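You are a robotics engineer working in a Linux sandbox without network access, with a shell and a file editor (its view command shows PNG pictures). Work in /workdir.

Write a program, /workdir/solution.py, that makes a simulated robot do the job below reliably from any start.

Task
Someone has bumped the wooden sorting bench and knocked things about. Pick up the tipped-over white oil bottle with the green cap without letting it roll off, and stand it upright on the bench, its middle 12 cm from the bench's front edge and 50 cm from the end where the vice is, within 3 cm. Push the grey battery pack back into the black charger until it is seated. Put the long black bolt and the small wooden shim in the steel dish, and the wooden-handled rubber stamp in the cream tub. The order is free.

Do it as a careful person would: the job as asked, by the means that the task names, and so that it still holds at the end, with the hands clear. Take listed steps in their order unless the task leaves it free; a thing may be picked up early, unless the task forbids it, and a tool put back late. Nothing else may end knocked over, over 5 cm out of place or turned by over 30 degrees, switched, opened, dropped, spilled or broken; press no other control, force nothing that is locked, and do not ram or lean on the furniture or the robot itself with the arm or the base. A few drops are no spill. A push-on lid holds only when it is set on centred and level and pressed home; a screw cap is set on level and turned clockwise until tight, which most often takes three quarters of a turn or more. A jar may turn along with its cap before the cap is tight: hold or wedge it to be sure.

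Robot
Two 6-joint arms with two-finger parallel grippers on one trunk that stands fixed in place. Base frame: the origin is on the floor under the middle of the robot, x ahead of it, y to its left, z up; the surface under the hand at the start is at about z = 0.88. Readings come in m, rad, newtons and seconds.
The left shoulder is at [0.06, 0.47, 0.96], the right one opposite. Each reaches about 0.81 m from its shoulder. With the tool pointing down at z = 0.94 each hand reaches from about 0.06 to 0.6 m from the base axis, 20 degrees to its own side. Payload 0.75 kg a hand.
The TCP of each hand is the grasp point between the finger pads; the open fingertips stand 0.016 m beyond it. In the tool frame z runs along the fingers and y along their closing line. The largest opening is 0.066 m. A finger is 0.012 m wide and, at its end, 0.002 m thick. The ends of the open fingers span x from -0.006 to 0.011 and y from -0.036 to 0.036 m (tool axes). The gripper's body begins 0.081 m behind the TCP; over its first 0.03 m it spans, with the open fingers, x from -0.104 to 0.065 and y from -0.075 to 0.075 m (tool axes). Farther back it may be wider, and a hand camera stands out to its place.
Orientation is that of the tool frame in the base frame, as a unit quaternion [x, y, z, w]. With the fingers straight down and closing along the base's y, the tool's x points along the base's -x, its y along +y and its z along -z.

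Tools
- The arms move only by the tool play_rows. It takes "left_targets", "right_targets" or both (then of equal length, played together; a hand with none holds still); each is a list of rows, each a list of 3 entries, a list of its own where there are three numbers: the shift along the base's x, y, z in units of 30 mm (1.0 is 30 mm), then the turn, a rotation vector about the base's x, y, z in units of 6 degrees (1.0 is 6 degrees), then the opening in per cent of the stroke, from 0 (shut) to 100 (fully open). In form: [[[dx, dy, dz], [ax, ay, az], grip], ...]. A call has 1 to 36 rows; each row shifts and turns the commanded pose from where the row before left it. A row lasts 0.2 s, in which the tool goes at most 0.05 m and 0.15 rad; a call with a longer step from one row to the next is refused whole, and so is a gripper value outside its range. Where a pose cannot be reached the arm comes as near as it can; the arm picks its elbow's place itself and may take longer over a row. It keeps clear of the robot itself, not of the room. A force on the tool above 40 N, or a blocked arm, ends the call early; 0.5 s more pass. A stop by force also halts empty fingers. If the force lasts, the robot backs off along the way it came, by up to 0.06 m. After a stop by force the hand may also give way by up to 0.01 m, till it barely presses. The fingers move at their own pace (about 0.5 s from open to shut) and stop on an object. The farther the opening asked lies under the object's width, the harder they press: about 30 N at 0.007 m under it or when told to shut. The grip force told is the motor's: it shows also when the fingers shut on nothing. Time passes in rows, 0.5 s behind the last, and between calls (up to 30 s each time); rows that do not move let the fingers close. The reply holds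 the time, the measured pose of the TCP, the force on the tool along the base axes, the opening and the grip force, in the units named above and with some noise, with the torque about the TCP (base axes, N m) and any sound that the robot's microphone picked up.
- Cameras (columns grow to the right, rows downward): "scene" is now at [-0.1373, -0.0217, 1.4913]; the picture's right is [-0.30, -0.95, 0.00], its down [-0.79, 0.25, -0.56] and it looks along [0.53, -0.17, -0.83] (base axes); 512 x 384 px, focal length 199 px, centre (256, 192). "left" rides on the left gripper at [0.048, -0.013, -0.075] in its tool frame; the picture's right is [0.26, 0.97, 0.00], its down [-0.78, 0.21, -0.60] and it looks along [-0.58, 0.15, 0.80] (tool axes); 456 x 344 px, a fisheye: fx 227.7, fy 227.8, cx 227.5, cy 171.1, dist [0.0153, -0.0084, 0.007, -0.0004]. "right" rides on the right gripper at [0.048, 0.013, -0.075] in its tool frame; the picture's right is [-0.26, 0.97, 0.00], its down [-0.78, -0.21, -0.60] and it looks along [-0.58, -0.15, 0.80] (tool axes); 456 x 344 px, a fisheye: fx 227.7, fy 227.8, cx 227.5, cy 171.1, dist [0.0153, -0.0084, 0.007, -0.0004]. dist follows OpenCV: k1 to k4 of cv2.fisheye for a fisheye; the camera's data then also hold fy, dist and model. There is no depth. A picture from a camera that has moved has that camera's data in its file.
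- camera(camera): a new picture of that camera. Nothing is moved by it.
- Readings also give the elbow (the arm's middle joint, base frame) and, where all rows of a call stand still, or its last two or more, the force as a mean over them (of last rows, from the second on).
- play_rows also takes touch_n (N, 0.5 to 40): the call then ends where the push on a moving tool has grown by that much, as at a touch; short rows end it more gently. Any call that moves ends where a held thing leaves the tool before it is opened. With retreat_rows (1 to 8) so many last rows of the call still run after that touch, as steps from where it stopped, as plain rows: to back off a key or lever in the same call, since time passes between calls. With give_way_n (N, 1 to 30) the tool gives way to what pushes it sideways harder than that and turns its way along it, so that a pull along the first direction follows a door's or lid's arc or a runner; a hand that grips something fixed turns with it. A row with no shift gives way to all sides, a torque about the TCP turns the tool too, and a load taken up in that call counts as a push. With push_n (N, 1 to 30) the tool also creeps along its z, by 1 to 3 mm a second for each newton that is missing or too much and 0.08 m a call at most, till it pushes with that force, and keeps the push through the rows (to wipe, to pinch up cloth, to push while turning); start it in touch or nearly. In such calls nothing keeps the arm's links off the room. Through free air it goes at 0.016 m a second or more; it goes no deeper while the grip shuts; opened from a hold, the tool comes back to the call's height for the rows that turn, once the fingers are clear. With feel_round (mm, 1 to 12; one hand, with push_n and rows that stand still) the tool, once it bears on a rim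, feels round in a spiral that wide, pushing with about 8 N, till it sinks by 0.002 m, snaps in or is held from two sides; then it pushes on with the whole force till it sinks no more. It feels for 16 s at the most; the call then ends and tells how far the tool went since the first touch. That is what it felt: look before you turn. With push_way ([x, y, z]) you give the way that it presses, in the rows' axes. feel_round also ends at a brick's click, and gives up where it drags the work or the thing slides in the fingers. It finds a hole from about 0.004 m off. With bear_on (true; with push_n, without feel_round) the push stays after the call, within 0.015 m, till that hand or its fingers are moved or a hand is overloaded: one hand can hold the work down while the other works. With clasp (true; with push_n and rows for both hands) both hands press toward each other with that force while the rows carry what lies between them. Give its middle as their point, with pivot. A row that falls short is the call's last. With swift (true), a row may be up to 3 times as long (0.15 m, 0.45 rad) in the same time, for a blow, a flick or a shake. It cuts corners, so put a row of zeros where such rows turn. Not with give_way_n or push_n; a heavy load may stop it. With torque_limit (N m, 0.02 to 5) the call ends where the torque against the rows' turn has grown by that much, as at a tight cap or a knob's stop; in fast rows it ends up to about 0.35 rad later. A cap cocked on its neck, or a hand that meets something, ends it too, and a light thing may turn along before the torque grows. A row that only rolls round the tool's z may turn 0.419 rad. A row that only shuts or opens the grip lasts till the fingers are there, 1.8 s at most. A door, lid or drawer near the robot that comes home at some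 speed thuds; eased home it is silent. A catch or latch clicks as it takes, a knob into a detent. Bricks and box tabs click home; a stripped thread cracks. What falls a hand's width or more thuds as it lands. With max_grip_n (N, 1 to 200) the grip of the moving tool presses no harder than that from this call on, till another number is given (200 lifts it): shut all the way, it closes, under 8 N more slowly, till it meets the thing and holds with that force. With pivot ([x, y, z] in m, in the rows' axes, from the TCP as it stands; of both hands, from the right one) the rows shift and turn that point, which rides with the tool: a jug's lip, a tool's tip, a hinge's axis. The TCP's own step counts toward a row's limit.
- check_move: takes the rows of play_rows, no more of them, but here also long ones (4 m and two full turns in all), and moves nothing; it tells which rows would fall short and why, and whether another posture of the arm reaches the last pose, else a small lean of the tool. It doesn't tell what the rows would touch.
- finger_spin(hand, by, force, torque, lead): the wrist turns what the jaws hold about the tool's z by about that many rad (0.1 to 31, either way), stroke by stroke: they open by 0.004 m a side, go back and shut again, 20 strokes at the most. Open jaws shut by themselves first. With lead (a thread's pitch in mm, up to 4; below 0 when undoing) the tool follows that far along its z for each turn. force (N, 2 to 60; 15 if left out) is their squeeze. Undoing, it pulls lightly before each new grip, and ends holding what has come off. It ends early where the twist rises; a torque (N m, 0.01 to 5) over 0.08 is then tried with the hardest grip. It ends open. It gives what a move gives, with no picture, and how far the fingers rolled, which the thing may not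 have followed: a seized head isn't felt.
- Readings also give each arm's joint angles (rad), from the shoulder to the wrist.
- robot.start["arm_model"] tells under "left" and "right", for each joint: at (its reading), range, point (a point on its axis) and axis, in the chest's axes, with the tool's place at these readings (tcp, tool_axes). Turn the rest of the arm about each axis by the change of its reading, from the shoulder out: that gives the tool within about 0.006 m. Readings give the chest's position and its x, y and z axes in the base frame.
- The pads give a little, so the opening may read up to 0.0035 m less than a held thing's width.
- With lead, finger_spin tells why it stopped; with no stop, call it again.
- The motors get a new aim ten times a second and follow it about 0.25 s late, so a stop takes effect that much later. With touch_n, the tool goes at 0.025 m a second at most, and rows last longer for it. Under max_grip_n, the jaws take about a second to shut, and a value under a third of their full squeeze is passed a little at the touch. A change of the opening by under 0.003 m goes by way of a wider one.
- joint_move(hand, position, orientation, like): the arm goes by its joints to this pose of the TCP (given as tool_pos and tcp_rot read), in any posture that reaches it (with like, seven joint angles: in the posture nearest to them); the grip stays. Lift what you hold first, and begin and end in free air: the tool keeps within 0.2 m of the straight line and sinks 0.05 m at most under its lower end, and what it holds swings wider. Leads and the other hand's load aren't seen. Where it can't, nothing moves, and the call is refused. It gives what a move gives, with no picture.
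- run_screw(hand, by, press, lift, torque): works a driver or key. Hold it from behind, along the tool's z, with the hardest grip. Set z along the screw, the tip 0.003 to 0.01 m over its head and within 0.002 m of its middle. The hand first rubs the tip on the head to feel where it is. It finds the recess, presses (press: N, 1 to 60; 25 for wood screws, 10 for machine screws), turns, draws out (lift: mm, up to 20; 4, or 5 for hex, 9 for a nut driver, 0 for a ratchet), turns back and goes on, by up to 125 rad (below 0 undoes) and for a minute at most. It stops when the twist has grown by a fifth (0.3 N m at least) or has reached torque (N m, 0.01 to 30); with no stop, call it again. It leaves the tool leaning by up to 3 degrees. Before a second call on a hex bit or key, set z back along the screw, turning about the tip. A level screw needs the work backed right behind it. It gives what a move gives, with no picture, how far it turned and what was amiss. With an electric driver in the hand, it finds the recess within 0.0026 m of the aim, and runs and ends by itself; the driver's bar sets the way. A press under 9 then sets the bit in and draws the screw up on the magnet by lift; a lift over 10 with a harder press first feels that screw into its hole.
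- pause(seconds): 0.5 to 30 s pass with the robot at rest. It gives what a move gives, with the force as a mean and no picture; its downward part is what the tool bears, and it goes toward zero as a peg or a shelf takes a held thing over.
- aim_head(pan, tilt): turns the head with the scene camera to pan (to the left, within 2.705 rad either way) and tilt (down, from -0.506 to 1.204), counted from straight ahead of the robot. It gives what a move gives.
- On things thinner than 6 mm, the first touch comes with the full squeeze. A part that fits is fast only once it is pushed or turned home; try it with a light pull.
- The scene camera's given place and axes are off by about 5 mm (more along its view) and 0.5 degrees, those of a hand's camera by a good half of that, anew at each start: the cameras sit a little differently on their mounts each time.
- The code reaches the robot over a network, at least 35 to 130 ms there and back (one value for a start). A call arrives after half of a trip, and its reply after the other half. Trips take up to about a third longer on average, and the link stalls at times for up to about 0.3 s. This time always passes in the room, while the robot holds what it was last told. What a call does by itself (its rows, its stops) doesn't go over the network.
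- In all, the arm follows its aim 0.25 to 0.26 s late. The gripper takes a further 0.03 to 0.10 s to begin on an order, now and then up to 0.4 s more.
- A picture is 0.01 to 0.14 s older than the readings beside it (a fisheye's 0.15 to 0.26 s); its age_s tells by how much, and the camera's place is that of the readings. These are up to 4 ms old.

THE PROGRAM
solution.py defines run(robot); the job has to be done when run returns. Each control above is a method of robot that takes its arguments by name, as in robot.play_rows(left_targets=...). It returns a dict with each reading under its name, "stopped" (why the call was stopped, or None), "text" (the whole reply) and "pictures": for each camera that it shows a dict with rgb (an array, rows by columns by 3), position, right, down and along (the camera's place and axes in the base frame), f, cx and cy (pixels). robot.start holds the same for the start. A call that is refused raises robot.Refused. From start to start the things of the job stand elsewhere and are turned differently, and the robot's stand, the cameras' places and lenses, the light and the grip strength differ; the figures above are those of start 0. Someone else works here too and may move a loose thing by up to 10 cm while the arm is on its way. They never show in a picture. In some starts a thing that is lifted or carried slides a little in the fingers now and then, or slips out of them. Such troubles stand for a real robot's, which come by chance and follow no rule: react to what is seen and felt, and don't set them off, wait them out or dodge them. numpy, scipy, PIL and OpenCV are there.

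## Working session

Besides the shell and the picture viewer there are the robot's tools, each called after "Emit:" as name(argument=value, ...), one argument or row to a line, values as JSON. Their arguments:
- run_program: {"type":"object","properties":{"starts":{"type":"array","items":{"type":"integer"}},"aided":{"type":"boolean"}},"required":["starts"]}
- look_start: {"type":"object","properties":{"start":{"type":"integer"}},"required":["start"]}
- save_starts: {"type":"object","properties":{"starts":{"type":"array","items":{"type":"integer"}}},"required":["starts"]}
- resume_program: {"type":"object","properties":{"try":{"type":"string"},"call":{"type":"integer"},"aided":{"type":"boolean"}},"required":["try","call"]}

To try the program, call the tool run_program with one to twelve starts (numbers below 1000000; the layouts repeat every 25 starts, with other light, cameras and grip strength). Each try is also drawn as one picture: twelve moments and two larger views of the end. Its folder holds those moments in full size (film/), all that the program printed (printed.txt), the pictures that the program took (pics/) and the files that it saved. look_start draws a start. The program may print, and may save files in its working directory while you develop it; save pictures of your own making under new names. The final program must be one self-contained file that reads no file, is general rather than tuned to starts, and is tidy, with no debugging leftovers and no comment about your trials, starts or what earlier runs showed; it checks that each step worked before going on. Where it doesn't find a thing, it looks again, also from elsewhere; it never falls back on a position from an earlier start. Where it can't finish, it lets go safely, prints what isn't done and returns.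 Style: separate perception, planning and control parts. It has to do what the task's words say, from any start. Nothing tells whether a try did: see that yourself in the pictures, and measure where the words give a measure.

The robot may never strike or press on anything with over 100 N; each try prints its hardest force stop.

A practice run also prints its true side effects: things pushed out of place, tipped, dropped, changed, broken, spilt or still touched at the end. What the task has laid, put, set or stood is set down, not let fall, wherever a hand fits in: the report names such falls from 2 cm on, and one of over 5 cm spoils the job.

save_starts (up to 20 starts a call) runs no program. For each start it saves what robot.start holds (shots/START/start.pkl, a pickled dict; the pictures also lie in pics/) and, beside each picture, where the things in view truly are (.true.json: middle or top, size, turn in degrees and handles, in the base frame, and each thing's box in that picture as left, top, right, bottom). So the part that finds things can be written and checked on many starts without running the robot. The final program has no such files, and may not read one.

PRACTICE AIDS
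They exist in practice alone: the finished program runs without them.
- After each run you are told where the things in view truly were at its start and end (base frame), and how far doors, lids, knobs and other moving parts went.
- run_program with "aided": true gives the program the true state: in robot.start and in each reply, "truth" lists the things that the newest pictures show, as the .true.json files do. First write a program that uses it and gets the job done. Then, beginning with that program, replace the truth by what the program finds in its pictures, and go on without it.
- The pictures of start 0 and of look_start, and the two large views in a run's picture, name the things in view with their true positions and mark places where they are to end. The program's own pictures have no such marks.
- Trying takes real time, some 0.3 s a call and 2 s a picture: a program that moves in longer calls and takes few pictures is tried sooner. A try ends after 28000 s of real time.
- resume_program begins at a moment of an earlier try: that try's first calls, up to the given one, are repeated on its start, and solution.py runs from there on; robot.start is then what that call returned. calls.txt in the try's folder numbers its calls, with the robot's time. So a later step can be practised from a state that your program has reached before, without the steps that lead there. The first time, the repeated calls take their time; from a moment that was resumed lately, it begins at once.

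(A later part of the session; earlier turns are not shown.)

```bash
cd /workdir; cat src/p4b_grasps.py
```

```text
OPEN_MARGIN, RELEASE_MARGIN = 22 * MM, 12 * MM
HOVER, MOST_LEAN = 0.06, 1.05
YAWS, TILTS = np.radians(np.arange(0, 360, 15)), np.radians(np.arange(-55, 56, 5))
CONTAINER_FLOOR, LONGEST_FALL = 3 * MM, 26 * MM


@dataclass
class Pinch:
    """Where the pads may close on a thing, in mm.

    points are in the thing's frame, the best one first. The fingers close along its axis, or any way across its z
    if that is None, and that line may slope by lean. The fingertips stay at least tips above the bench.
    With sidelong, the hand's camera should see the held thing from the side rather than along its z.
    """
    points: list
    axis: int | None
    width: float
    lean: float = 0.12
    tips: float = 3.0
    sidelong: bool = False


PINCHES = {
    'bottle': [Pinch([(0, 0, z) for z in (54, 46, 62, 70)], None, 45.6, lean=0.27)],
    'stamp': [Pinch([(0, 0, 60)], None, 31)],
    'shim': [Pinch([(x, y, z) for x in (0, -15, 15, -30, 30, -44, 44)], axis, width)
             for axis, width, y, z in ((Y, 11.8, 0, 9.8), (Z, 19.6, 0, 9.8))],
    'bolt': [Pinch([(0, 0, z) for z in (24, 15, 33, 42)], X, 5.4, lean=0.3, tips=0.0)],
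    'battery': [Pinch([(0, 0, 44)], axis, width, sidelong=True) for axis, width in ((X, 51), (Y, 45.8))],
    'charger': [Pinch([(x, y, 23.6) for y in (0, 14, -14)], Z, 47.5, lean=0.8) for x in (29, -29)],
    'loaded charger': [Pinch([(x, y, 23.6)], Z, 47.5, lean=0.8) for x in (29, -29) for y in (-20, -34, 53)]
                      + [Pinch([SEAT / MM + (0, 0, 44)], X, 51, lean=0.6)],
}


@dataclass
class Held:
    """A thing between the fingers: its pose in the tool frame and its width there."""
    name: str
    place: np.ndarray
    width: float
    doubtful: bool = False

    @property
    def points(self):
        return apply(self.place, MODELS[self.name].points)


@dataclass
class Goals:
    """Poses that a thing may be left in and their costs.

    It comes from rise away, from above or else along an axis given in its own frame, and ends over a floor.
    The last part of that way, entry long, has to be kept exactly. The fingers may lean by most_lean.
    """
    poses: np.ndarray
    costs: np.ndarray
    rise: float
    floor: float = 0.0
    axis: np.ndarray | None = None
    entry: float = 0.0
    most_lean: float = MOST_LEAN

    def way(self, place):
        return UP if self.axis is None else place[..., :3, :3] @ self.axis

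    def approach(self, world, kin, q, gap, held, place):
        """The cost of the last part of the way to one of the goals, at which the arm has the posture q."""
        return passage(world, kin, straight(kin, q, self.rise, self.way(place)), gap, held.points)


@dataclass
class RolledGoals(Goals):
    """Goals to which a thing is rolled from its start, in touch with the bench.

    Short of least_tilt it might balance on its edge, so from there the loosened fingers shove it on.
    """
    start: np.ndarray | None = None
    least_tilt: float = 0.0

    def tools(self, held, start, end):
        """The tool's poses through the roll and, last, at the end of the shove."""
        model, shares = MODELS[held.name], np.linspace(0, 1, 13)[:, None]
        centred = pose(p=model.middle)
        poses = nudged(start @ centred, shares * difference(end @ centred, start @ centred)) @ inverse(centred)
        hulls = apply(poses, model.hull)
        low = hulls[..., Z].min(-1, keepdims=True)
        tools = shifted(poses, (low[0] + shares * (low[-1] - low[0]) - low) * UP) @ inverse(held.place)
        lever = apply(tools[-1], Gripper.PAD) - hulls[-1, np.argmin(hulls[-1, :, Z])]
        further = max(self.least_tilt - np.arccos(end[Z, Z]), 0) * unit(np.cross(UP, end[:3, Z]))
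        return np.concatenate([tools, [shifted(tools[-1], np.cross(further, lever))]])

    def approach(self, world, kin, q, gap, held, place):
        return passage(world, kin, kin.joints(self.tools(held, self.start, place)), gap)


@dataclass
class Plan:
    """An arm, the hold that it takes with fingers that come in at some opening, and the pose that the thing is to get."""
    cost: float
    kin: Kinematics
    held: Held
    goal: np.ndarray
    opening: float = MAX_GAP


def tightness(room):
    """The cost of having little free space."""
    return np.where(room > -2 * MM, (np.maximum(9 * MM - room, 0) / (3.5 * MM)) ** 2, np.inf)


def strain(kin, tools, most_lean=MOST_LEAN):
    """Postures for tool poses, and what each costs: for leaning, nearing a limit, stretching and twisting."""
    q = kin.joints(tools)
    freedom, lean = kin.freedom(q), np.arccos(np.clip(-tools[..., Z, Z], -1, 1))
    cost = 0.8 * lean ** 2 + (np.maximum(0.15 - freedom, 0) / 0.12) ** 2 + (np.maximum(1 - q[..., 2], 0) / 0.27) ** 3
    cost += np.maximum(np.abs(q[..., 3]) - 1.6, 0) / 0.25
    return q, np.where((freedom > 0) & (lean < most_lean), cost, np.inf)


def straight(kin, q, rise=HOVER, way=UP):
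    return raised(kin, q, np.array([0, 0.2, 0.45, 0.7, 1]) * rise, way)


def passage(world, kin, path, gap, load=None):
    """The cost of the fingers' way to a path's first posture, and of their load's where it has less room than there."""
    if kin.freedom(path).min() < -0.04:
        return np.inf
    cost = tightness(world.room(kin, path, gap, floor=-FAR).min())
    if load is not None:
        room = np.minimum(world.distance(apply(kin.tool(path), load)).min(1), 5 * MM)
        cost += ((room[0] - room.min()) / (2.5 * MM)) ** 2 * (room[0] > 0)
    return cost


def grasps(place, pinch):
    """Tool poses for a pinch on a thing that lies at place, and what each costs for being off the best point."""
    R, points = place[:3, :3], np.array(pinch.points) * MM
    ways = (R @ turn(Z, YAWS))[..., X] if pinch.axis is None else R[:, pinch.axis] * [[1], [-1]]
    ways = ways[np.abs(ways[:, Z]) < pinch.lean]
    i, j, tilt = grid(np.arange(len(ways)), np.arange(len(points)), TILTS)
    down = unit(ways[i] * ways[i, Z:] - UP)
    along = down * np.cos(tilt)[:, None] + np.cross(ways[i], down) * np.sin(tilt)[:, None]
    axes = np.stack([np.cross(ways[i], along), ways[i], along], -1)
    tools = pose(axes, apply(place, points[j]) - axes @ Gripper.PAD)
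    lift = np.maximum(BENCH_Z + pinch.tips * MM - Gripper.lowest(tools, pinch.width * MM + OPEN_MARGIN), 0)
    costs = (length(points[j] - points[0]) / 0.045) ** 2 + 6 * ways[i, Z] ** 2 + (lift / 0.015) ** 2
    if pinch.sidelong:
        costs += 2.5 * np.clip((np.abs(axes @ Gripper.SIGHT @ R[:, Z]) - 0.7) / 0.15, 0, 1)
    return shifted(tools, lift[:, None] * UP), costs


def endings(kin, holds, width, goals):
    """Postures and costs, without regard to obstacles, for each hold and each goal."""
    tools = goals.poses @ inverse(holds)[..., None, :, :]
    q, costs = strain(kin, tools, goals.most_lean)
    if goals.entry:
        costs = np.maximum(costs, strain(kin, shifted(tools, goals.entry * goals.way(goals.poses)), goals.most_lean)[1])
    clear = Gripper.lowest(tools, width + RELEASE_MARGIN) > BENCH_Z + goals.floor - 2 * MM
    return q, np.where(clear, costs + goals.costs, np.inf)


def plan_release(world, kin, held, goals, bound=np.inf, near=None):
    """The cheapest way to leave a held thing at one of the goals, at a cost under the bound; near prefers a posture."""
    q, costs = endings(kin, held.place, held.width, goals)
    if near is not None:
        costs = costs + np.nan_to_num(np.minimum(6 * length(q - near), 1 + 0.1 * length(q - near)))
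    order = np.argsort(costs)[:min(600, (costs < bound).sum())]
    gap, best = held.width + RELEASE_MARGIN, None
    for batch in np.array_split(order, len(order) // 60 + 1):
        if not len(batch) or costs[batch[0]] >= bound:
            break
        rough = costs[batch] + tightness(world.room(kin, q[batch], gap, floor=-FAR, stride=5))
        for i, least in sorted(zip(batch, rough), key=lambda pair: pair[1])[:8]:
            if least >= bound:
                break
            cost = costs[i] + goals.approach(world, kin, q[i], gap, held, goals.poses[i])
            if cost < bound:
                best, bound = Plan(cost, kin, held, goals.poses[i]), cost - 0.1
    return best


def options(kin, name, place, goals):
    """Every (least cost, cost at the grasp, posture, hold) that the arm can reach at both ends, cheapest first."""
    scatter = np.random.default_rng(0).exponential(1.0, len(goals.costs))
    some = np.union1d(np.argsort(goals.costs + scatter)[:500], np.argsort(-scatter)[:100])
    sparse, found = replace(goals, poses=goals.poses[some], costs=goals.costs[some]), []
    for pinch in PINCHES[name]:
        tools, costs = grasps(place, pinch)
        q, effort = strain(kin, tools)
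        keep = np.isfinite(effort)
        q, costs, holds = q[keep], (costs + effort)[keep], inverse(tools[keep]) @ place
        ends = endings(kin, holds, pinch.width * MM, sparse)[1].min(1, initial=np.inf)
        found += [(costs[i] + ends[i], costs[i], q[i], Held(name, holds[i], pinch.width * MM))
                  for i in np.flatnonzero(np.isfinite(ends))]
    return sorted(found, key=lambda option: option[0])


def plan_transfer(world, arms, name, goals, bound=np.inf):
    """The cheapest way for one of the arms to take a thing to one of the goals, or None."""
    best, emptied = None, world.changed(name, None)
    for kin in arms:
        tried = 0
        for least, cost, q, held in options(kin, name, world.poses[name], goals):
            if least >= bound or tried == 40:
                break
            openings = np.minimum(held.width + np.array([OPEN_MARGIN, RELEASE_MARGIN]), MAX_GAP)
            tight, opening = min((passage(world, kin, straight(kin, q), gap), gap) for gap in openings)
            if least + tight < bound:
                tried += 1
                plan = plan_release(emptied, kin, held, goals, bound - cost - tight)
                if plan:
                    best = replace(plan, cost=plan.cost + cost + tight, opening=opening)
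                    bound = best.cost - 0.1
    return best


def spots(world, name, rests, centres, costs, wanted, floor=0.0, drops=(0,), pitches=(0,)):
    """Goals for setting a thing down over any of the centres, in any turn, with the wanted room beside it.

    It may be let go from the given drops (mm), and with one end raised by the given pitches (degrees).
    """
    model, found = MODELS[name], []
    i, yaw, drop = grid(np.arange(len(centres)), YAWS, np.array(drops) * MM)
    places = pose(turn(Z, yaw), np.c_[centres[i, :2], BENCH_Z + floor + drop])
    for rest, pitch in itertools.product(rests, np.radians(pitches)):
        pitched = model.resting(turn(np.argmin(np.abs(rest[:2, :3]) @ model.half), pitch) @ rest[:3, :3])
        fall = drop + (apply(pitched, model.middle) - apply(rest, model.middle))[Z]
        poses = (places @ pitched)[fall < LONGEST_FALL]
        room = world.distance(apply(poses, thinned(model.points, 8 * MM)), [name]).min(1)
        cost = (costs[i] + fall / 0.012 + np.maximum(fall - 0.016, 0) / 0.002)[fall < LONGEST_FALL]
        found.append((poses[room > 0.5 * MM], (cost + 3 * np.maximum(1 - room / wanted, 0) ** 2)[room > 0.5 * MM]))
    return Goals(*map(np.concatenate, zip(*found)), 0.03, floor)


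def disc(radius, spacing):
    """Level offsets on a grid, within a radius."""
    steps = np.arange(-(radius // spacing), radius // spacing + 1) * spacing
    offsets = np.c_[(*grid(steps, steps), np.zeros(len(steps) ** 2))]
    return offsets[length(offsets) <= radius + 1e-9]


def goals_inside(world, name, container):
    model, vessel = MODELS[name], MODELS[container]
    radius = max(vessel.half[:2].min() - model.half.max() - 0.008, 0.005)
    offsets = disc(radius, max(radius / 3.2, 0.004))
    goals = spots(world, name, model.rests if model.slender else model.rests[:1], world.middle(container) + offsets,
                  0.3 * (length(offsets) / radius) ** 2, 0.004, CONTAINER_FLOOR, (0, 4, 9, 15, 21),
                  np.array([0, -1, 1, -2, 2]) * 0.4 / model.half.max() if model.slender else (0,))
    return replace(goals, rise=2 * vessel.half[Z] + 0.017)


def goals_standing(world, name, point):
    offsets = disc(0.02, 0.005)
    return spots(world, name, MODELS[name].rests[:1], point + offsets, (length(offsets) / 0.008) ** 2, 0.012)


def goals_seated(world, name, charger):
    poses = world.poses[charger] @ pose(turn(Z, np.array([0, np.pi])), SEAT)
    return Goals(poses, np.zeros(2), SOCKET_DEPTH + 0.02, axis=UP, entry=SOCKET_DEPTH, most_lean=1.3)


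def goals_leaning(world, name, place, rest, radius, most_turn, leans):
    """Goals from which the charger settles into a rest, near where it lay on its side.

    It leans on an edge of its base; leans gives the angles (degrees) and what each costs.
    """
    box, offsets = MODELS['charger'], disc(1.6 * radius, radius / 7)
    start, world = world.poses[name], world.changed(name, None)
    level = spots(world, 'charger', [rest], apply(place, box.middle) + offsets, 4 * (length(offsets) / radius) ** 2, 0.008)
    turned = np.arccos(np.clip(level.poses[:, :3, Y] @ place[:3, Y], -1, 1)) / most_turn
    side = np.sign(place[Z, X])
    edge = pose(p=[-side * box.half[X], 0, 0])
    poses = level.poses[turned < 1, None] @ edge @ pose(turn(Y, -side * np.radians(list(leans)))) @ inverse(edge)
    costs = (level.costs + 4 * turned ** 2)[turned < 1, None] + list(leans.values())
    clear = world.distance(apply(poses, thinned(MODELS[name].points, 8 * MM))).min(-1) > 3 * MM
    return RolledGoals(poses[clear], costs[clear], 0.0, most_lean=1.42, start=start)


def goals_righted(world, name, place):
    return goals_leaning(world, name, place, MODELS['charger'].rests[0], 0.06, 0.7, {30: 0, 36: 0.3, 42: 0.6})


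def goals_laid_back(world, name, place):
    rest = MODELS['charger'].resting(place[:3, :3])
    leans = {0: 0, -7: 0.2, -14: 0.4, -21: 0.7, -28: 1.1, -35: 1.6, -41: 2.6}
    return replace(goals_leaning(world, name, place, rest, 0.032, 0.4, leans), least_tilt=np.radians(73))


def goals_free(world, name, point, tilt_cost=0.0):
    """Goals on the open bench, cheaper near a point; tilt_cost is added for those that are not the right way up."""
    centres = apply(world.bench, np.c_[(*grid(np.arange(0.08, 0.42, 0.035), np.arange(-0.8, -0.24, 0.04), [0.0]),)])
    rests = MODELS[name].rests[:1] if name == 'bottle' else MODELS[name].rests
    goals = spots(world, name, rests, centres, length((centres - point)[:, :2]) / 0.2, 0.035)
    return replace(goals, costs=goals.costs + tilt_cost * (1 - goals.poses[:, Z, Z]))


def plan_relay(world, arms, name, goals, bound, rng):
    """A transfer to a spot on the bench from which a second one reaches the goals; its cost is that of both."""
    free = goals_free(world, name, (world.middle(name) + goals.poses[0, :3, 3]) / 2)
    ranked = []
    for i in np.argsort(free.costs + rng.exponential(1.5, len(free.costs)))[:60]:
        stop = replace(free, poses=free.poses[[i]], costs=free.costs[[i]])
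        least = min([option[0] for kin in arms for option in options(kin, name, world.poses[name], stop)], default=np.inf)
        if least < bound:
            least += min([option[0] for kin in arms for option in options(kin, name, free.poses[i], goals)], default=np.inf)
        ranked.append((least, stop))
    best = None
    for least, stop in sorted(ranked, key=lambda pair: pair[0])[:8]:
        first = plan_transfer(world, arms, name, stop, bound) if least < bound else None
        second = first and plan_transfer(world.changed(name, stop.poses[0]), arms, name, goals, bound - first.cost)
        if second:
            best = replace(first, cost=first.cost + second.cost)
            bound = best.cost - 0.3
    return best


def goals_near(world, name, place):
    """Goals at and close beside a resting pose."""
    offsets = disc(0.04, 0.02)
    rest = MODELS[name].resting(place[:3, :3])
    goals = spots(world, name, [rest], apply(place, MODELS[name].middle) + offsets, length(offsets) / 0.02, 0.03)
    return replace(goals, costs=goals.costs + 4 * length(difference(goals.poses, place)[:, 3:]))


def tight_only(world, plan):
    """Whether a plan's grasp has room enough, so that clearing other things away would not make it better."""
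    q = plan.kin.joints(world.poses[plan.held.name] @ inverse(plan.held.place))
    return plan.cost < 10 and passage(world, plan.kin, straight(plan.kin, q), plan.opening) < 1
```

```bash
cd /workdir; cat src/p2a_solids.py; cat dev/t_right.py | head -40; ls dev
```

```text
# ======================================================================================
# Models: the shapes of the things, of the bench's fittings and of the gripper
# ======================================================================================

MM = 0.001
FAR = 0.06
MAX_GAP = 0.066
WOOD, WHITE, GREEN, ORANGE, OLIVE, BLACK, GREY, PLATE, CREAM, STEEL, SLATE, BLUE, OTHER = range(13)


class Solid:
    """A profile swept round a core rectangle: a box, a rounded block, a bowl or a body of revolution.

    The profile runs from the bottom outward and up, as (distance from the core, height, material of the
    surface from there on). The first and the last point are closed by flat faces. All sizes are in mm.
    Distances leave out a bowl's floor, so that they tell the room between its walls.
    """

    SPACING = 5 * MM

    def __init__(self, core, profile, at=(0, 0), underside=None):
        self.core, self.at = np.array(core) * MM, np.array([*at, 0]) * MM
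        self.profile = np.array([p[:2] for p in profile]) * MM
        self.materials = [profile[0][2] if underside is None else underside] + [p[2] for p in profile]
        self.corner = np.array([-FAR, self.profile[:, 1].min() - FAR])
        outline = np.vstack([[-1, self.profile[0, 1]], self.profile, [-1, self.profile[-1, 1]]])
        if self.profile[-1, 1] < self.profile[:, 1].max():
            outline[[0, -1]] = self.profile[[0, -1]] - [0, 1]
        out, up = (np.arange(low, high + FAR, MM) for low, high in zip(self.corner, self.profile.max(0)))
        cells = np.stack(np.meshgrid(out, up), -1)
        nearest, inside = np.full(cells.shape[:2], FAR), np.zeros(cells.shape[:2], bool)
        for a, b in zip(outline, outline[1:]):
            along = np.clip((cells - a) @ (b - a) / ((b - a) @ (b - a)), 0, 1)
            nearest = np.minimum(nearest, length(cells - a - along[..., None] * (b - a)))
            if a[1] != b[1]:
                crossing = a[0] + (cells[..., 1] - a[1]) * (b[0] - a[0]) / (b[1] - a[1])
                inside ^= ((a[1] > cells[..., 1]) != (b[1] > cells[..., 1])) & (cells[..., 0] < crossing)
        self.table = (np.where(inside, -nearest, nearest) - FAR).astype(np.float32)

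    def distance(self, points):
        """Signed distance to the surface, up to FAR."""
        dx, dy = (np.abs(points[..., i] - self.at[i]) - self.core[i] for i in (X, Y))
        out = np.hypot(np.maximum(dx, 0), np.maximum(dy, 0)) + np.clip(np.maximum(dx, dy), -FAR + MM, 0)
        return sample(self.table, (np.stack([out, points[..., Z] - self.at[Z]], -1) - self.corner) / MM) + FAR

    def moved(self, shift):
        twin = copy(self)
        twin.at = self.at + shift
        return twin

    def _ring(self):
        """Points round the core and the outward direction at each."""
        steps = int(np.clip(self.profile[:, 0].max() / 0.003 + 2, 2, 12))
        corners = self.core * [[1, 1], [-1, 1], [-1, -1], [1, -1], [1, 1]]
        ring = []
        for k, (here, ahead) in enumerate(zip(corners, corners[1:])):
            ring += [[*here, (k + i / steps) * np.pi / 2] for i in range(steps)]
            count = int(np.ceil(length(ahead - here) / self.SPACING))
            ring += [[*(here + (ahead - here) * i / count), (k + 1) * np.pi / 2] for i in range(count)]
        ring = np.array(ring)
        return ring[:, :2], np.c_[np.cos(ring[:, 2]), np.sin(ring[:, 2])]

    def mesh(self):
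        """Vertices (levels, ring, 3), and the material of the band above each level."""
        knots = np.vstack([[0, self.profile[0, 1], 0], np.c_[self.profile, np.ones(len(self.profile))],
                           [0, self.profile[-1, 1], 0]])
        levels, materials = [], []
        for a, b, material in zip(knots, knots[1:], self.materials):
            count = int(np.ceil(length((b - a) * [1, 1, self.core.max()]) / self.SPACING))
            levels += list(np.linspace(a, b, count, endpoint=False))
            materials += [material] * count
        out, up, scale = np.array(levels + [knots[-1]]).T[:, :, None, None]
        core, outward = self._ring()
        flat = scale * core + out * outward
        return np.concatenate([flat, np.broadcast_to(up, flat.shape[:2] + (1,))], -1) + self.at, np.array(materials)


def block(x, y, z):
    """A box between the given bounds, in mm."""
    return Solid([np.ptp(x) / 2 - 1, np.ptp(y) / 2 - 1], [(1, z[0], OTHER), (1, z[1], OTHER)], (np.mean(x), np.mean(y)))


def patch(half, at, height, around, material):
    """A flat rectangle of another material on a top face, in mm."""
    return Solid(np.subtract(half, 1), [(3.5, height - 0.6, around), (1, height, material)], at)


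class Shape:
    """Solids that make up one body."""

    def __init__(self, *solids):
        self.solids = solids
        reach = [np.r_[s.core + s.profile[:, 0].max(), 0] for s in solids]
        low = np.min([s.at - r + UP * s.profile[:, 1].min() for s, r in zip(solids, reach)], 0)
        high = np.max([s.at + r + UP * s.profile[:, 1].max() for s, r in zip(solids, reach)], 0)
        self.middle, self.half = (low + high) / 2, (high - low) / 2

    def distance(self, points):
        return np.min([solid.distance(points) for solid in self.solids], 0)


class Model(Shape):
    """A thing of the job: a shape with the faces and edges by which it is recognised.

    rests are the ways it can lie, as (axis, degrees) from upright; symmetry tells how many times it looks
    the same in a turn about its own z (0: always); marks are flat patches and recesses that only show;
    wobble is how far it may lean from a rest.
    """

    def __init__(self, *solids, marks=(), rests=((X, 0),), symmetry=1, wobble=0.015):
        super().__init__(*solids)
        self.marks, self.symmetry = marks, symmetry
        faces, edges = zip(*[self._features(*solid.mesh()) for solid in solids + tuple(marks)])
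        faces, edges = np.vstack(faces), np.vstack(edges)
        faces = faces[(self.distance(faces[:, :3]) > -0.4 * MM) & (faces[:, 6] > 1e-8)]
        for mark in marks:
            faces = faces[(mark.distance(faces[:, :3]) > MM) | (faces[:, 7] == mark.materials[-1])]
        edges = edges[(self.distance(edges[:, :3]) > -0.4 * MM) & (length(edges[:, 3:6]) > 0.3 * MM)]
        self.face_points, self.face_normals, self.face_areas = faces[:, :3], faces[:, 3:6], faces[:, 6]
        self.face_materials = faces[:, 7].astype(int)
        self.edge_points, self.edge_ways = edges[:, :3], edges[:, 3:6]
        self.edge_normals, self.edge_inward = edges[:, 6:12].reshape(-1, 2, 3), edges[:, 12:18].reshape(-1, 2, 3)
        self.edge_materials = edges[:, 18:].astype(int)
        ridge = (self.edge_normals.prod(1).sum(-1) < 0.6) & ((self.edge_inward[:, 0] * self.edge_normals[:, 1]).sum(-1) < 0)
        self.edge_marked = ridge | (edges[:, 18] != edges[:, 19])
        vertices = np.vstack([solid.mesh()[0].reshape(-1, 3) for solid in solids])
        hull = ConvexHull(vertices)
        self.hull, self.walls = vertices[hull.vertices], np.unique(hull.equations.round(4), axis=0)
        self.points = thinned(vertices, 4 * MM)
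        self.rests = [self.resting(turn(axis, np.radians(angle))) for axis, angle in rests]
        self.tallest = max(apply(rest, self.hull)[:, Z].max() for rest in self.rests)
        self.hollow = self.distance(self.middle[None])[0] > 0.01
        self.slender = np.median(self.half) < 0.3 * self.half.max()
        self.unrest = np.diag(1 / np.array([0.02, 0.02, wobble * 0.05, wobble, wobble, 0.4]) ** 2)

    def apart(self, A, B):
        """How far the thing's points lie from each other in two poses, counting what looks the same as the same."""
        corners = self.middle + np.vstack([np.diag(self.half), -np.diag(self.half)])
        if not self.symmetry:
            corners = corners[[2, 5]]
        twins = pose(turn(Z, np.linspace(0, 2 * np.pi, self.symmetry or 1, endpoint=False)))
        return length(apply(A @ twins, corners) - apply(B, corners)).max(-1).min()

    def resting(self, R):
        """The pose with these axes that stands on z = 0 with its middle over the origin."""
        return pose(R, [*-(R @ self.middle)[:2], -(self.hull @ R[Z]).min()])

    @staticmethod
    def _features(v, materials):
        ahead = np.roll(v, -1, 1)
        centres = (v[:-1] + v[1:] + ahead[:-1] + ahead[1:]) / 4
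        areas = np.cross(ahead[1:] - v[:-1], v[1:] - ahead[:-1]) / 2
        kinds = np.broadcast_to(materials[:, None, None], centres.shape[:2] + (1,))
        face = np.concatenate([centres, unit(areas), length(areas)[..., None], kinds], -1)

        def edges(a, b, f, g):
            middle = (a + b) / 2
            return np.concatenate([middle, b - a, f[..., 3:6], g[..., 3:6], f[..., :3] - middle, g[..., :3] - middle,
                                   f[..., 7:], g[..., 7:]], -1).reshape(-1, 20)

        return face.reshape(-1, 8), np.vstack([edges(v[1:-1], ahead[1:-1], face[:-1], face[1:]),
                                               edges(v[:-1], v[1:], np.roll(face, 1, 1), face)])


def thinned(points, spacing):
    """The outermost point in each cell of a grid."""
    points = points[np.argsort(-length(points - points.mean(0)))]
    return points[np.unique(np.round(points / spacing).astype(int), axis=0, return_index=True)[1]]


def box_points(a, b, spacing):
    """Points on the faces of the body between two rectangles, each (x from, x to, y from, y to, z) in mm."""
    a, b = np.array(a) * MM, np.array(b) * MM
    points = []
    for x0, x1, y0, y1, z in np.linspace(a, b, int(abs(b[4] - a[4]) / spacing) + 2):
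        x, y = grid(np.linspace(x0, x1, int((x1 - x0) / spacing) + 2), np.linspace(y0, y1, int((y1 - y0) / spacing) + 2))
        on_face = np.isin(x, [x0, x1]) | np.isin(y, [y0, y1]) | (z in (a[4], b[4]))
        points.append(np.c_[x, y, np.full(len(x), z)][on_face])
    return np.vstack(points)


class Gripper:
    """The gripper in its tool frame. A finger's y counts from its pad."""

    FINGER = [(-1, 9, 0, 2.5, 16), (-8, 12.5, 0.5, 9, 0), (-21, 20, 4, 23, -30), (-29, 30, 6, 27, -48),
              (-23, 23, 6.5, 28, -60), (-23, 23, 6.5, 28, -73)]
    BODY = [((-24, 24, -76, 76, -73), (-24, 24, -76, 76, -98)), ((-42, 20, -22, 22, -87), (-42, 20, -22, 22, -133)),
            ((-106, -90, -27, 27, -97), (-116, -42, -27, 27, -120)), ((-116, -42, -27, 27, -120), (-80, -42, -27, 27, -135)),
            ((-25, 25, -28, 28, -133), (-25, 25, -28, 28, -225))]
    CAMERA = ((24, 65, 0, 28, -71), (24, 65, 0, 28, -93))
    PAD = np.array([3, 0, 6]) * MM
    SIGHT = unit(PAD - np.array([48, 0, -75]) * MM)
    BODY_MARGIN = 5 * MM

    sections = [box_points(a, b, 5 * MM if a[4] > -20 else 9 * MM) for a, b in zip(FINGER, FINGER[1:])]
    body = np.vstack([box_points(a, b, 14 * MM) for a, b in BODY])

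    @classmethod
    def fingers(cls, gap):
        """The convex sections of both fingers."""
        return [(section + [0, gap / 2, 0]) * [1, side, 1] for section in cls.sections for side in (1, -1)]

    @classmethod
    def lowest(cls, tools, gap):
        """The height of the fingers' lowest point in each of the given tool poses."""
        corners = np.array([(x, side * (y + gap / 2 / MM), z) for x0, x1, y0, y1, z in cls.FINGER
                            for x in (x0, x1) for y in (y0, y1) for side in (1, -1)]) * MM
        return (tools[..., Z, :3] @ corners.T).min(-1) + tools[..., Z, 3]

    @classmethod
    def points(cls, kin, gap):
        """Points on the whole gripper, and the extra room that each should keep."""
        fingers = np.vstack(cls.fingers(gap))
        body = np.vstack([cls.body, box_points(*cls.CAMERA, 10 * MM) * [1, -kin.sign, 1]])
        return np.vstack([fingers, body]), np.r_[np.zeros(len(fingers)), np.full(len(body), cls.BODY_MARGIN)]


def clear_pixels(camera, lens, gap, load=None):
    """The pixels of a hand camera that show the room: inside the lens's circle, beside the fingers and their load."""
    mask = np.zeros(camera.size[::-1], np.uint8)
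    cv2.circle(mask, tuple(camera.centre.astype(int)), 246, 1, -1)
    mask[[0, -1]] = mask[:, [0, -1]] = 0
    for section in Gripper.fingers(gap) + ([] if load is None else [load]):
        pixels = camera.pixels(apply(inverse(lens), section))
        cv2.fillConvexPoly(mask, cv2.convexHull(np.round(pixels).astype(np.int32)), 0)
    return cv2.erode(mask, np.ones((7, 7)))
exec(open('/workdir/dev/lib.py').read()); use('p0','p1','p2','p3','p4')
def show(W,K,n,G):
    t=time.time(); p=plan_transfer(W,K.values(),n,G)
    if p is None: print('   ',n,'NONE',len(G.costs)); return
    a=W.poses[n]@inverse(p.held.place); b=p.goal@inverse(p.held.place); qa,qb=p.kin.joints(a),p.kin.joints(b)
    print('   ',n,len(G.costs),p.kin.side,'cost %.1f tilt %.0f %.0f q2 %.2f %.2f'%(p.cost,np.degrees(np.arccos(-a[2,2])),np.degrees(np.arccos(-b[2,2])),qa[2],qb[2]),'tiltgoal %.0f'%np.degrees(np.arccos(p.goal[2,2])),'low %.0f'%((apply(p.goal,MODELS[n].hull)[:,2].min()-.88)*1e3),'room %.0f %.0f'%(1e3*W.room(p.kin,qa,p.opening,floor=-.06)[0],1e3*W.changed(n,None).room(p.kin,qb,p.held.width+.012,floor=-.06)[0]),'t %.1f'%(time.time()-t),'off',difference(p.goal,T0)*1e3,'q3 %.2f %.2f'%(qa[3],qb[3]),'path room %.0f q4 %.2f'%(1e3*W.changed(n,None).room(p.kin,p.kin.joints(G.tools(p.held,G.start,p.goal)),p.held.width).min(),p.kin.joints(G.tools(p.held,G.start,p.goal))[:,4].min()),flush=True)
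for run in sys.argv[1:]:
    D=loadrun(run); K={h:Kinematics(h,D['start']) for h in ('right','left')}
    for l in D['log']:
        if l['kind']=='pic': K[l['side']].error=l['error']
    P=[l for l in D['log'] if l['kind']=='pic' and 'charger' in l.get('poses',{})]
    W=World(D['bench']); W.poses=dict(D['poses']); T1=P[-1]["poses"]["charger"]; T0=P[0]['poses']['charger']; print(run,T1[2,2])
    W.poses.pop("battery",0); W.poses.pop("loaded charger",0); W.poses['charger']=T0; show(W,K,'charger',goals_righted(W,'charger',T0))
    del W.poses['charger']; n='loaded charger'; W.poses[n]=T1; show(W,K,n,goals_laid_back(W,n,T0))
an1.py
an2.py
an3.py
an4.py
an5.py
an6.py
an7.py
ba0.py
base.py
boot.py
build.py
carve.py
colours.py
core0.py
crops.py
data.py
ed.py
ex1.py
ex10.py
ex2.py
ex3.py
ex4.py
ex5.py
ex6.py
ex7.py
ex8.py
ex9.py
lib.py
log.py
meas.py
mk.sh
mont.py
opt.py
shapes.py
show.py
sum.py
t1.py
t_abs.py
t_held.py
t_held2.py
t_lay.py
t_lean.py
t_plan.py
t_probe.py
t_reach.py
t_right.py
t_search.py
t_seat.py
t_shelf.py
t_sides.py
t_stops.py
t_swing.py
t_true.py
t_watch.py
tmp_models.py
tmp_plan.py
truthpose.py
```

```bash
cd /workdir; cat src/p4a_paths.py src/p3c_track.py
```

```text
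# ======================================================================================
# Planning
# ======================================================================================

EASY_REACH, LONGEST_REACH = 0.58, 0.603


def raised(kin, q, heights, way=UP):
    """The postures with the tool lifted by the given heights, and drawn in where the arm would have to stretch."""
    reach = np.maximum(length(kin.links(q + kin.error[:6])[1]), EASY_REACH)
    return kin.joints(shifted(kin.tool(q), np.asarray(heights)[..., None] * way), reach)


def route(world, kin, start, end, gap, load=None, floor=0.0, margin=0.02):
    """A path that rises, crosses just high enough to keep the margin, and sinks; and its least free space."""
    count = int(np.clip(np.abs(end - start).max() / 0.05, 3, 48))
    line, heights = np.linspace(start, end, count), np.r_[np.arange(0, 0.1, 0.0125), np.arange(0.1, 0.27, 0.025)]
    need, best = np.zeros(count), np.full(count, -1.0)
    for height in heights:
        tight = np.flatnonzero(best < margin)
        if len(tight):
            q = raised(kin, line[tight], height)
            room = np.where(kin.freedom(q) > -0.08, world.room(kin, np.nan_to_num(q), gap, load, floor, 3), -1)
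            better = room > best[tight] + 0.001
            need[tight[better]], best[tight[better]] = height, room[better]
    need = np.maximum(need, np.maximum(np.r_[need[1:], 0], np.r_[0, need[:-1]]))
    need = np.minimum(np.maximum.accumulate(need), np.maximum.accumulate(need[::-1])[::-1])
    path = np.vstack([raised(kin, start, np.linspace(0, need[0], 5)[1:-1]), raised(kin, line, need),
                      raised(kin, end, np.linspace(need[-1], 0, 5)[1:-1]), end])
    if np.isnan(path).any() or kin.freedom(path).min() < min(-0.08, kin.freedom(start)):
        return line, -1.0
    return path, world.room(kin, path[3:-4], gap, load, floor).min()


def seen_share(world, arm, q, points, without):
    """For each posture, the share of the points that the hand's camera would show."""
    eyes, clear = arm.kin.camera(q), clear_pixels(arm.lens, arm.kin.lens(), arm.gap, arm.load)
    inside = sample(clear, arm.lens.pixels(apply(inverse(eyes), points))) > 0
    ways = unit(eyes[:, None, :3, 3] - points)
    sight = points[:, None] + ways[:, :, None] * np.arange(0.01, 0.14, 0.012)[:, None]
    return (inside & (world.distance(sight, without, 0.0).min(-1) > 0)).mean(1)


def lookouts(world, arm, points, name, count, floor, rng):
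    """Postures from which the hand's camera sees the points of a thing well, each from another side."""
    kin, middle = arm.kin, points.mean(0)
    nearest = 0.11 + 0.8 * length(points - middle).max()
    heading, tilt, roll, ahead, far = rng.uniform([-1.3, -0.4, -0.5, 0.05, nearest], [1.3, 0.9, 0.5, 0.45, nearest + 0.17],
                                                  (2500, 5)).T
    R = attitude(kin.bearing(middle) + heading, tilt, roll)
    sight = far[:, None] * unit(np.c_[-ahead, 0.15 * ahead * kin.sign, np.ones(len(far))])
    q = kin.joints(pose(R, middle - (R @ (kin.lens()[:3, 3] + sight)[..., None])[..., 0]))
    q = q[(kin.ease(q) > 0.05) & (q[:, 2] > 0.8)]
    q = q[kin.tool(q)[:, Z, 3] > BENCH_Z + floor + 0.03][:300]
    q = q[world.room(kin, q, arm.gap, arm.load, floor, 3) > 0.022] if len(q) else q
    if not len(q):
        return []
    eyes = kin.camera(q)[:, :3, 3] - middle
    value = seen_share(world, arm, q, points, [name]) ** 2 / length(eyes) * np.minimum(1, unit(eyes)[:, Z] / 0.7)
    chosen = [arm.q]
    for _ in range(count):
        best = np.argmax(value * np.exp(-0.1 * np.abs(q - chosen[-1]).max(1)))
        chosen.append(q[best])
        value = value * (1 - 0.9 * np.exp(-(length(unit(eyes) - unit(eyes[best])) / 0.5) ** 2))
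    return chosen[1:]


def survey_postures(world, arm, count, rng):
    """Postures high over one arm's half of the bench that show it and its edges, and that calibrate the arm."""
    kin, bench = arm.kin, world.bench
    first, last = (-0.62, -0.05) if kin.side == 'left' else (-0.95, -0.35)
    spots = apply(bench, rng.uniform([-0.02, first, 0.18], [0.28, last, 0.25], (1500, 3)))
    heading, tilt, roll = rng.uniform([-1.3, -0.6, -0.25], [1.3, 0.6, 0.25], (len(spots), 3)).T
    q = kin.joints(pose(attitude(kin.bearing(spots) + heading, tilt, roll), spots))
    q = q[(kin.ease(q) > 0.08) & (q[:, 2] > 0.75)][:400]
    q = q[world.room(kin, q, MAX_GAP, floor=0.12, stride=3) > 0.025]
    eyes = kin.camera(q)
    clear = clear_pixels(arm.lens, kin.lens(), MAX_GAP)

    def quality(x, y, z=0.0):
        local = apply(inverse(eyes), apply(bench, np.stack(np.broadcast_arrays(x, y, z), -1)))
        far = length(local)
        return sample(clear, arm.lens.pixels(local)) * np.minimum(1, (0.3 / far) ** 2) * (far < 0.55)

    inside = apply(inverse(bench), eyes[:, :3, 3])
    along, across = np.arange(first, min(last, -0.24), 0.04), np.arange(0.2, 0.44, 0.03)
    top = quality(*grid(np.arange(0.02, 0.48, 0.04), np.arange(first - 0.06, min(last + 0.1, -0.12), 0.04)), 0.02)
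    front = np.minimum(quality(-0.03, along), quality(0.06, along)) * (inside[:, [X]] > 0.07)
    end = np.minimum(quality(across, -0.04), quality(across, 0.05)) * (inside[:, [Y]] < -0.04)
    seen = np.c_[top, front, end]
    worth = np.concatenate([np.full(part.shape[1], share / part.shape[1])
                            for part, share in ((top, 1.0), (front, 0.15), (end, 0.15))])
    slopes = np.stack([difference(kin.camera(q, kin.error + 1e-3 * e), eyes) for e in np.diag(kin.ERROR_SPREAD)], -1)
    slopes = slopes / 1e-3 / Calibration.PLAY[:, None]
    gains = np.swapaxes(slopes, 1, 2) @ slopes
    known, novel, chosen = np.eye(18), np.ones(len(q)), []
    for _ in range(count):
        learnt = np.linalg.slogdet(known + gains)[1] - np.linalg.slogdet(known)[1]
        best = np.argmax((seen @ worth + 0.02 * learnt) * novel)
        chosen.append(q[best])
        worth, known = worth * (1 - 0.45 * seen[best]), known + gains[best]
        novel[length(inside - inside[best]) < 0.05] *= 0.5
    return sorted(chosen, key=lambda posture: -kin.sign * posture[0])
def stiffness_of(*spreads):
    """For refine: how far a thing may be expected to lie from a pose, along x, y and z and about them."""
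    return np.diag(1 / np.array(spreads) ** 2)


UNTURNED = stiffness_of(0.02, 0.02, 1e-4, 1e-3, 1e-3, 0.01)
LOOSE = stiffness_of(0.02, 0.02, 0.008, 0.25, 0.25, 0.4)
STEADY = stiffness_of(0.0005, 0.0004, 0.0005, 0.005, 0.005, 0.005)
SLIDING = stiffness_of(0.003, 0.0004, 0.003, 0.005, 0.005, 0.005)
SWINGING = stiffness_of(0.002, 0.0004, 0.002, 0.005, 0.1, 0.005)


def fit_held(held, view, others):
    """A held thing as a picture shows it if it has clearly slid or swung between the pads; otherwise as it was.

    It is marked as doubtful if the picture fits neither.
    """
    model, tool = MODELS[held.name], view.tool
    axes, down = np.kron(np.eye(2), tool[:3, :3]), unit(-tool[Z, :3] * [1, 0, 1])

    def fit(slide, swing, stiffness):
        seed = tool @ pose(turn(Y, swing), Gripper.PAD + slide * down) @ shifted(held.place, -Gripper.PAD)
        score, place = fitted(model, [seed], [view], others, axes @ stiffness @ axes.T, reaches=(5, 3, 2, 1.5))
        if place is None:
            return -1.0, 0.0, None
        move = difference(inverse(tool) @ place @ inverse(held.place), np.eye(4))
        doubt = 6 * length(move[:3]) + (0.3 if model.slender else 1.0) * length(move[3:])
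        return score - doubt - 0.03 * (stiffness is not STEADY), score, place

    fits = [fit(0, 0, STEADY)] + [fit(slide, 0, SLIDING) for slide in (0, 0.005, 0.01, 0.016)]
    fits += [fit(slide, swing, SWINGING) for slide in (0, 0.008) for swing in (-0.25, 0, 0.25)]
    best = max(fits, key=lambda found: found[0])
    if best[1] < Tracker.LIKELY:
        fits += [fit(0, side * swing, SWINGING) for side in (-1, 1) for swing in np.arange(0.5, 1.6, 0.25)]
        best = max((found for found in fits if found[1] > Tracker.SURE), key=lambda found: found[1], default=best)
    _, score, place = best
    if score > Tracker.LIKELY and model.apart(place, tool @ held.place) > 2.5 * MM:
        held = replace(held, place=inverse(tool) @ place)
    return replace(held, doubtful=score < Tracker.LIKELY)


class Tracker:
    """Keeps the world's poses in step with the pictures, and notes what has gone missing.

    A thing that lies in another one is stowed: it is taken to move with its holder.
    """

    CERTAIN, SURE, LIKELY, DOUBTFUL = 0.55, 0.42, 0.34, 0.25
    WHOLE_BENCH = (0.0, -0.95), (0.48, -0.15)
    SHELVES = (0.0, 0.047, 0.02)  # heights at which a thing may lie: on the bench, the charger or the scale

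    def __init__(self, world):
        self.world = world
        self.stowed, self.last_seen, self.false_alarms = {}, {}, Counter()

    def note(self, name, place):
        world = self.world
        self.forget(name)
        world.poses[name] = self.last_seen[name] = place
        for other, (holder, relative) in self.stowed.items():
            if holder == name:
                world.poses[other] = place @ relative
        for holder in HOLDERS:
            if name not in HOLDERS and holder in world.poses and world.holds(holder, name):
                self.stowed[name] = holder, inverse(world.poses[holder]) @ place

    def forget(self, name):
        for table in (self.world.poses, self.world.lost, self.stowed):
            table.pop(name, None)

    def lose(self, name, middle):
        self.forget(name)
        self.world.lost[name] = middle

    def join(self, whole, base, part):
        """From now on, take two things as one."""
        place = self.world.poses[base]
        self.forget(base), self.forget(part)
        self.note(whole, place)

    def search(self, views, around=None):
        """Seek the missing things, the large ones first: round a point, or on the whole bench."""
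        world = self.world
        low, high = self.WHOLE_BENCH if around is None else apply(inverse(world.bench), around)[:2] + [[-0.15], [0.15]]
        search = Search(views, world.bench, np.maximum(low, [0, -1.1]), np.minimum(high, [0.52, 0]))
        for height in self.SHELVES:
            for name in sorted(world.lost, key=lambda name: -MODELS[name].half.prod()):
                if not height or name in self.last_seen:
                    self._find(name, search, views, height)

    def _find(self, name, search, views, height):
        model, world, former = MODELS[name], self.world, self.last_seen.get(name)

        def possible(place):
            room = world.distance(apply(place, model.points))
            return (room < (-MM if height else 3 * MM)).mean() < 0.25 and (not height or room.min() < 5 * MM)

        seeds = search.seeds(model, 8, possible, height) + ([] if former is None else [former])
        for stiffness in (model.unrest, LOOSE):
            score, place = identified(model, seeds, views, world.bodies(), stiffness, possible)
            if score > self.SURE:
                self.false_alarms[name] += former is not None and model.apart(place, former) < 6 * MM
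                return self.note(name, place)

    def confirm(self, name, views):
        """Refit a thing to views from several sides; if they, or the last of them, don't bear it out, it is missing."""
        model, others, known = MODELS[name], self.world.bodies([name]), self.world.poses[name]
        if name in self.stowed:
            steps = np.vstack([np.zeros(6), np.eye(6)[:2] * 0.012, np.eye(6)[:3] * -0.012])
            score, place = identified(model, [nudged(known, step) for step in steps], views, others, LOOSE)
        else:
            score, place = identified(model, [known], views, others, model.unrest)
        if score > (self.LIKELY if name in self.stowed else self.SURE) and not self._absent(name, place, views[-1]):
            self.note(name, place)
        else:
            self.lose(name, self.world.middle(name))

    def watch(self, view, focus=None):
        """Refit the thing in focus to one view, and any other that it shows out of place."""
        for name in [name for name in self.world.poses if name not in self.stowed or name == focus]:
            model, others, known = MODELS[name], self.world.bodies([name]), self.world.poses[name]
            absent = self._absent(name, known, view)
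            if name == focus or absent:
                (score, place), (freer_score, freer) = (fitted(model, [known], [view], others, stiffness, reaches=(8, 5, 3, 2, 1.5))
                                                        for stiffness in (UNTURNED, model.unrest))
                if freer_score > max(score + 0.13, self.CERTAIN):
                    self.note(name, freer)
                elif score > self.SURE:
                    self.note(name, place)
                elif absent and (name == focus or max(score, freer_score) < self.DOUBTFUL):
                    self.lose(name, self.world.middle(name))

    def _absent(self, name, place, view):
        """Whether a view that should show a thing well does not; each false alarm makes this slower to say so."""
        model, others = MODELS[name], self.world.bodies([name])
        steep = unit(view.position - apply(place, model.middle))[Z] > 0.35
        return steep and sight_value(model, place, view, others) > 0.3 and \
            agreement(model, place, [view], others) < self.DOUBTFUL * 0.6 ** self.false_alarms[name]
```

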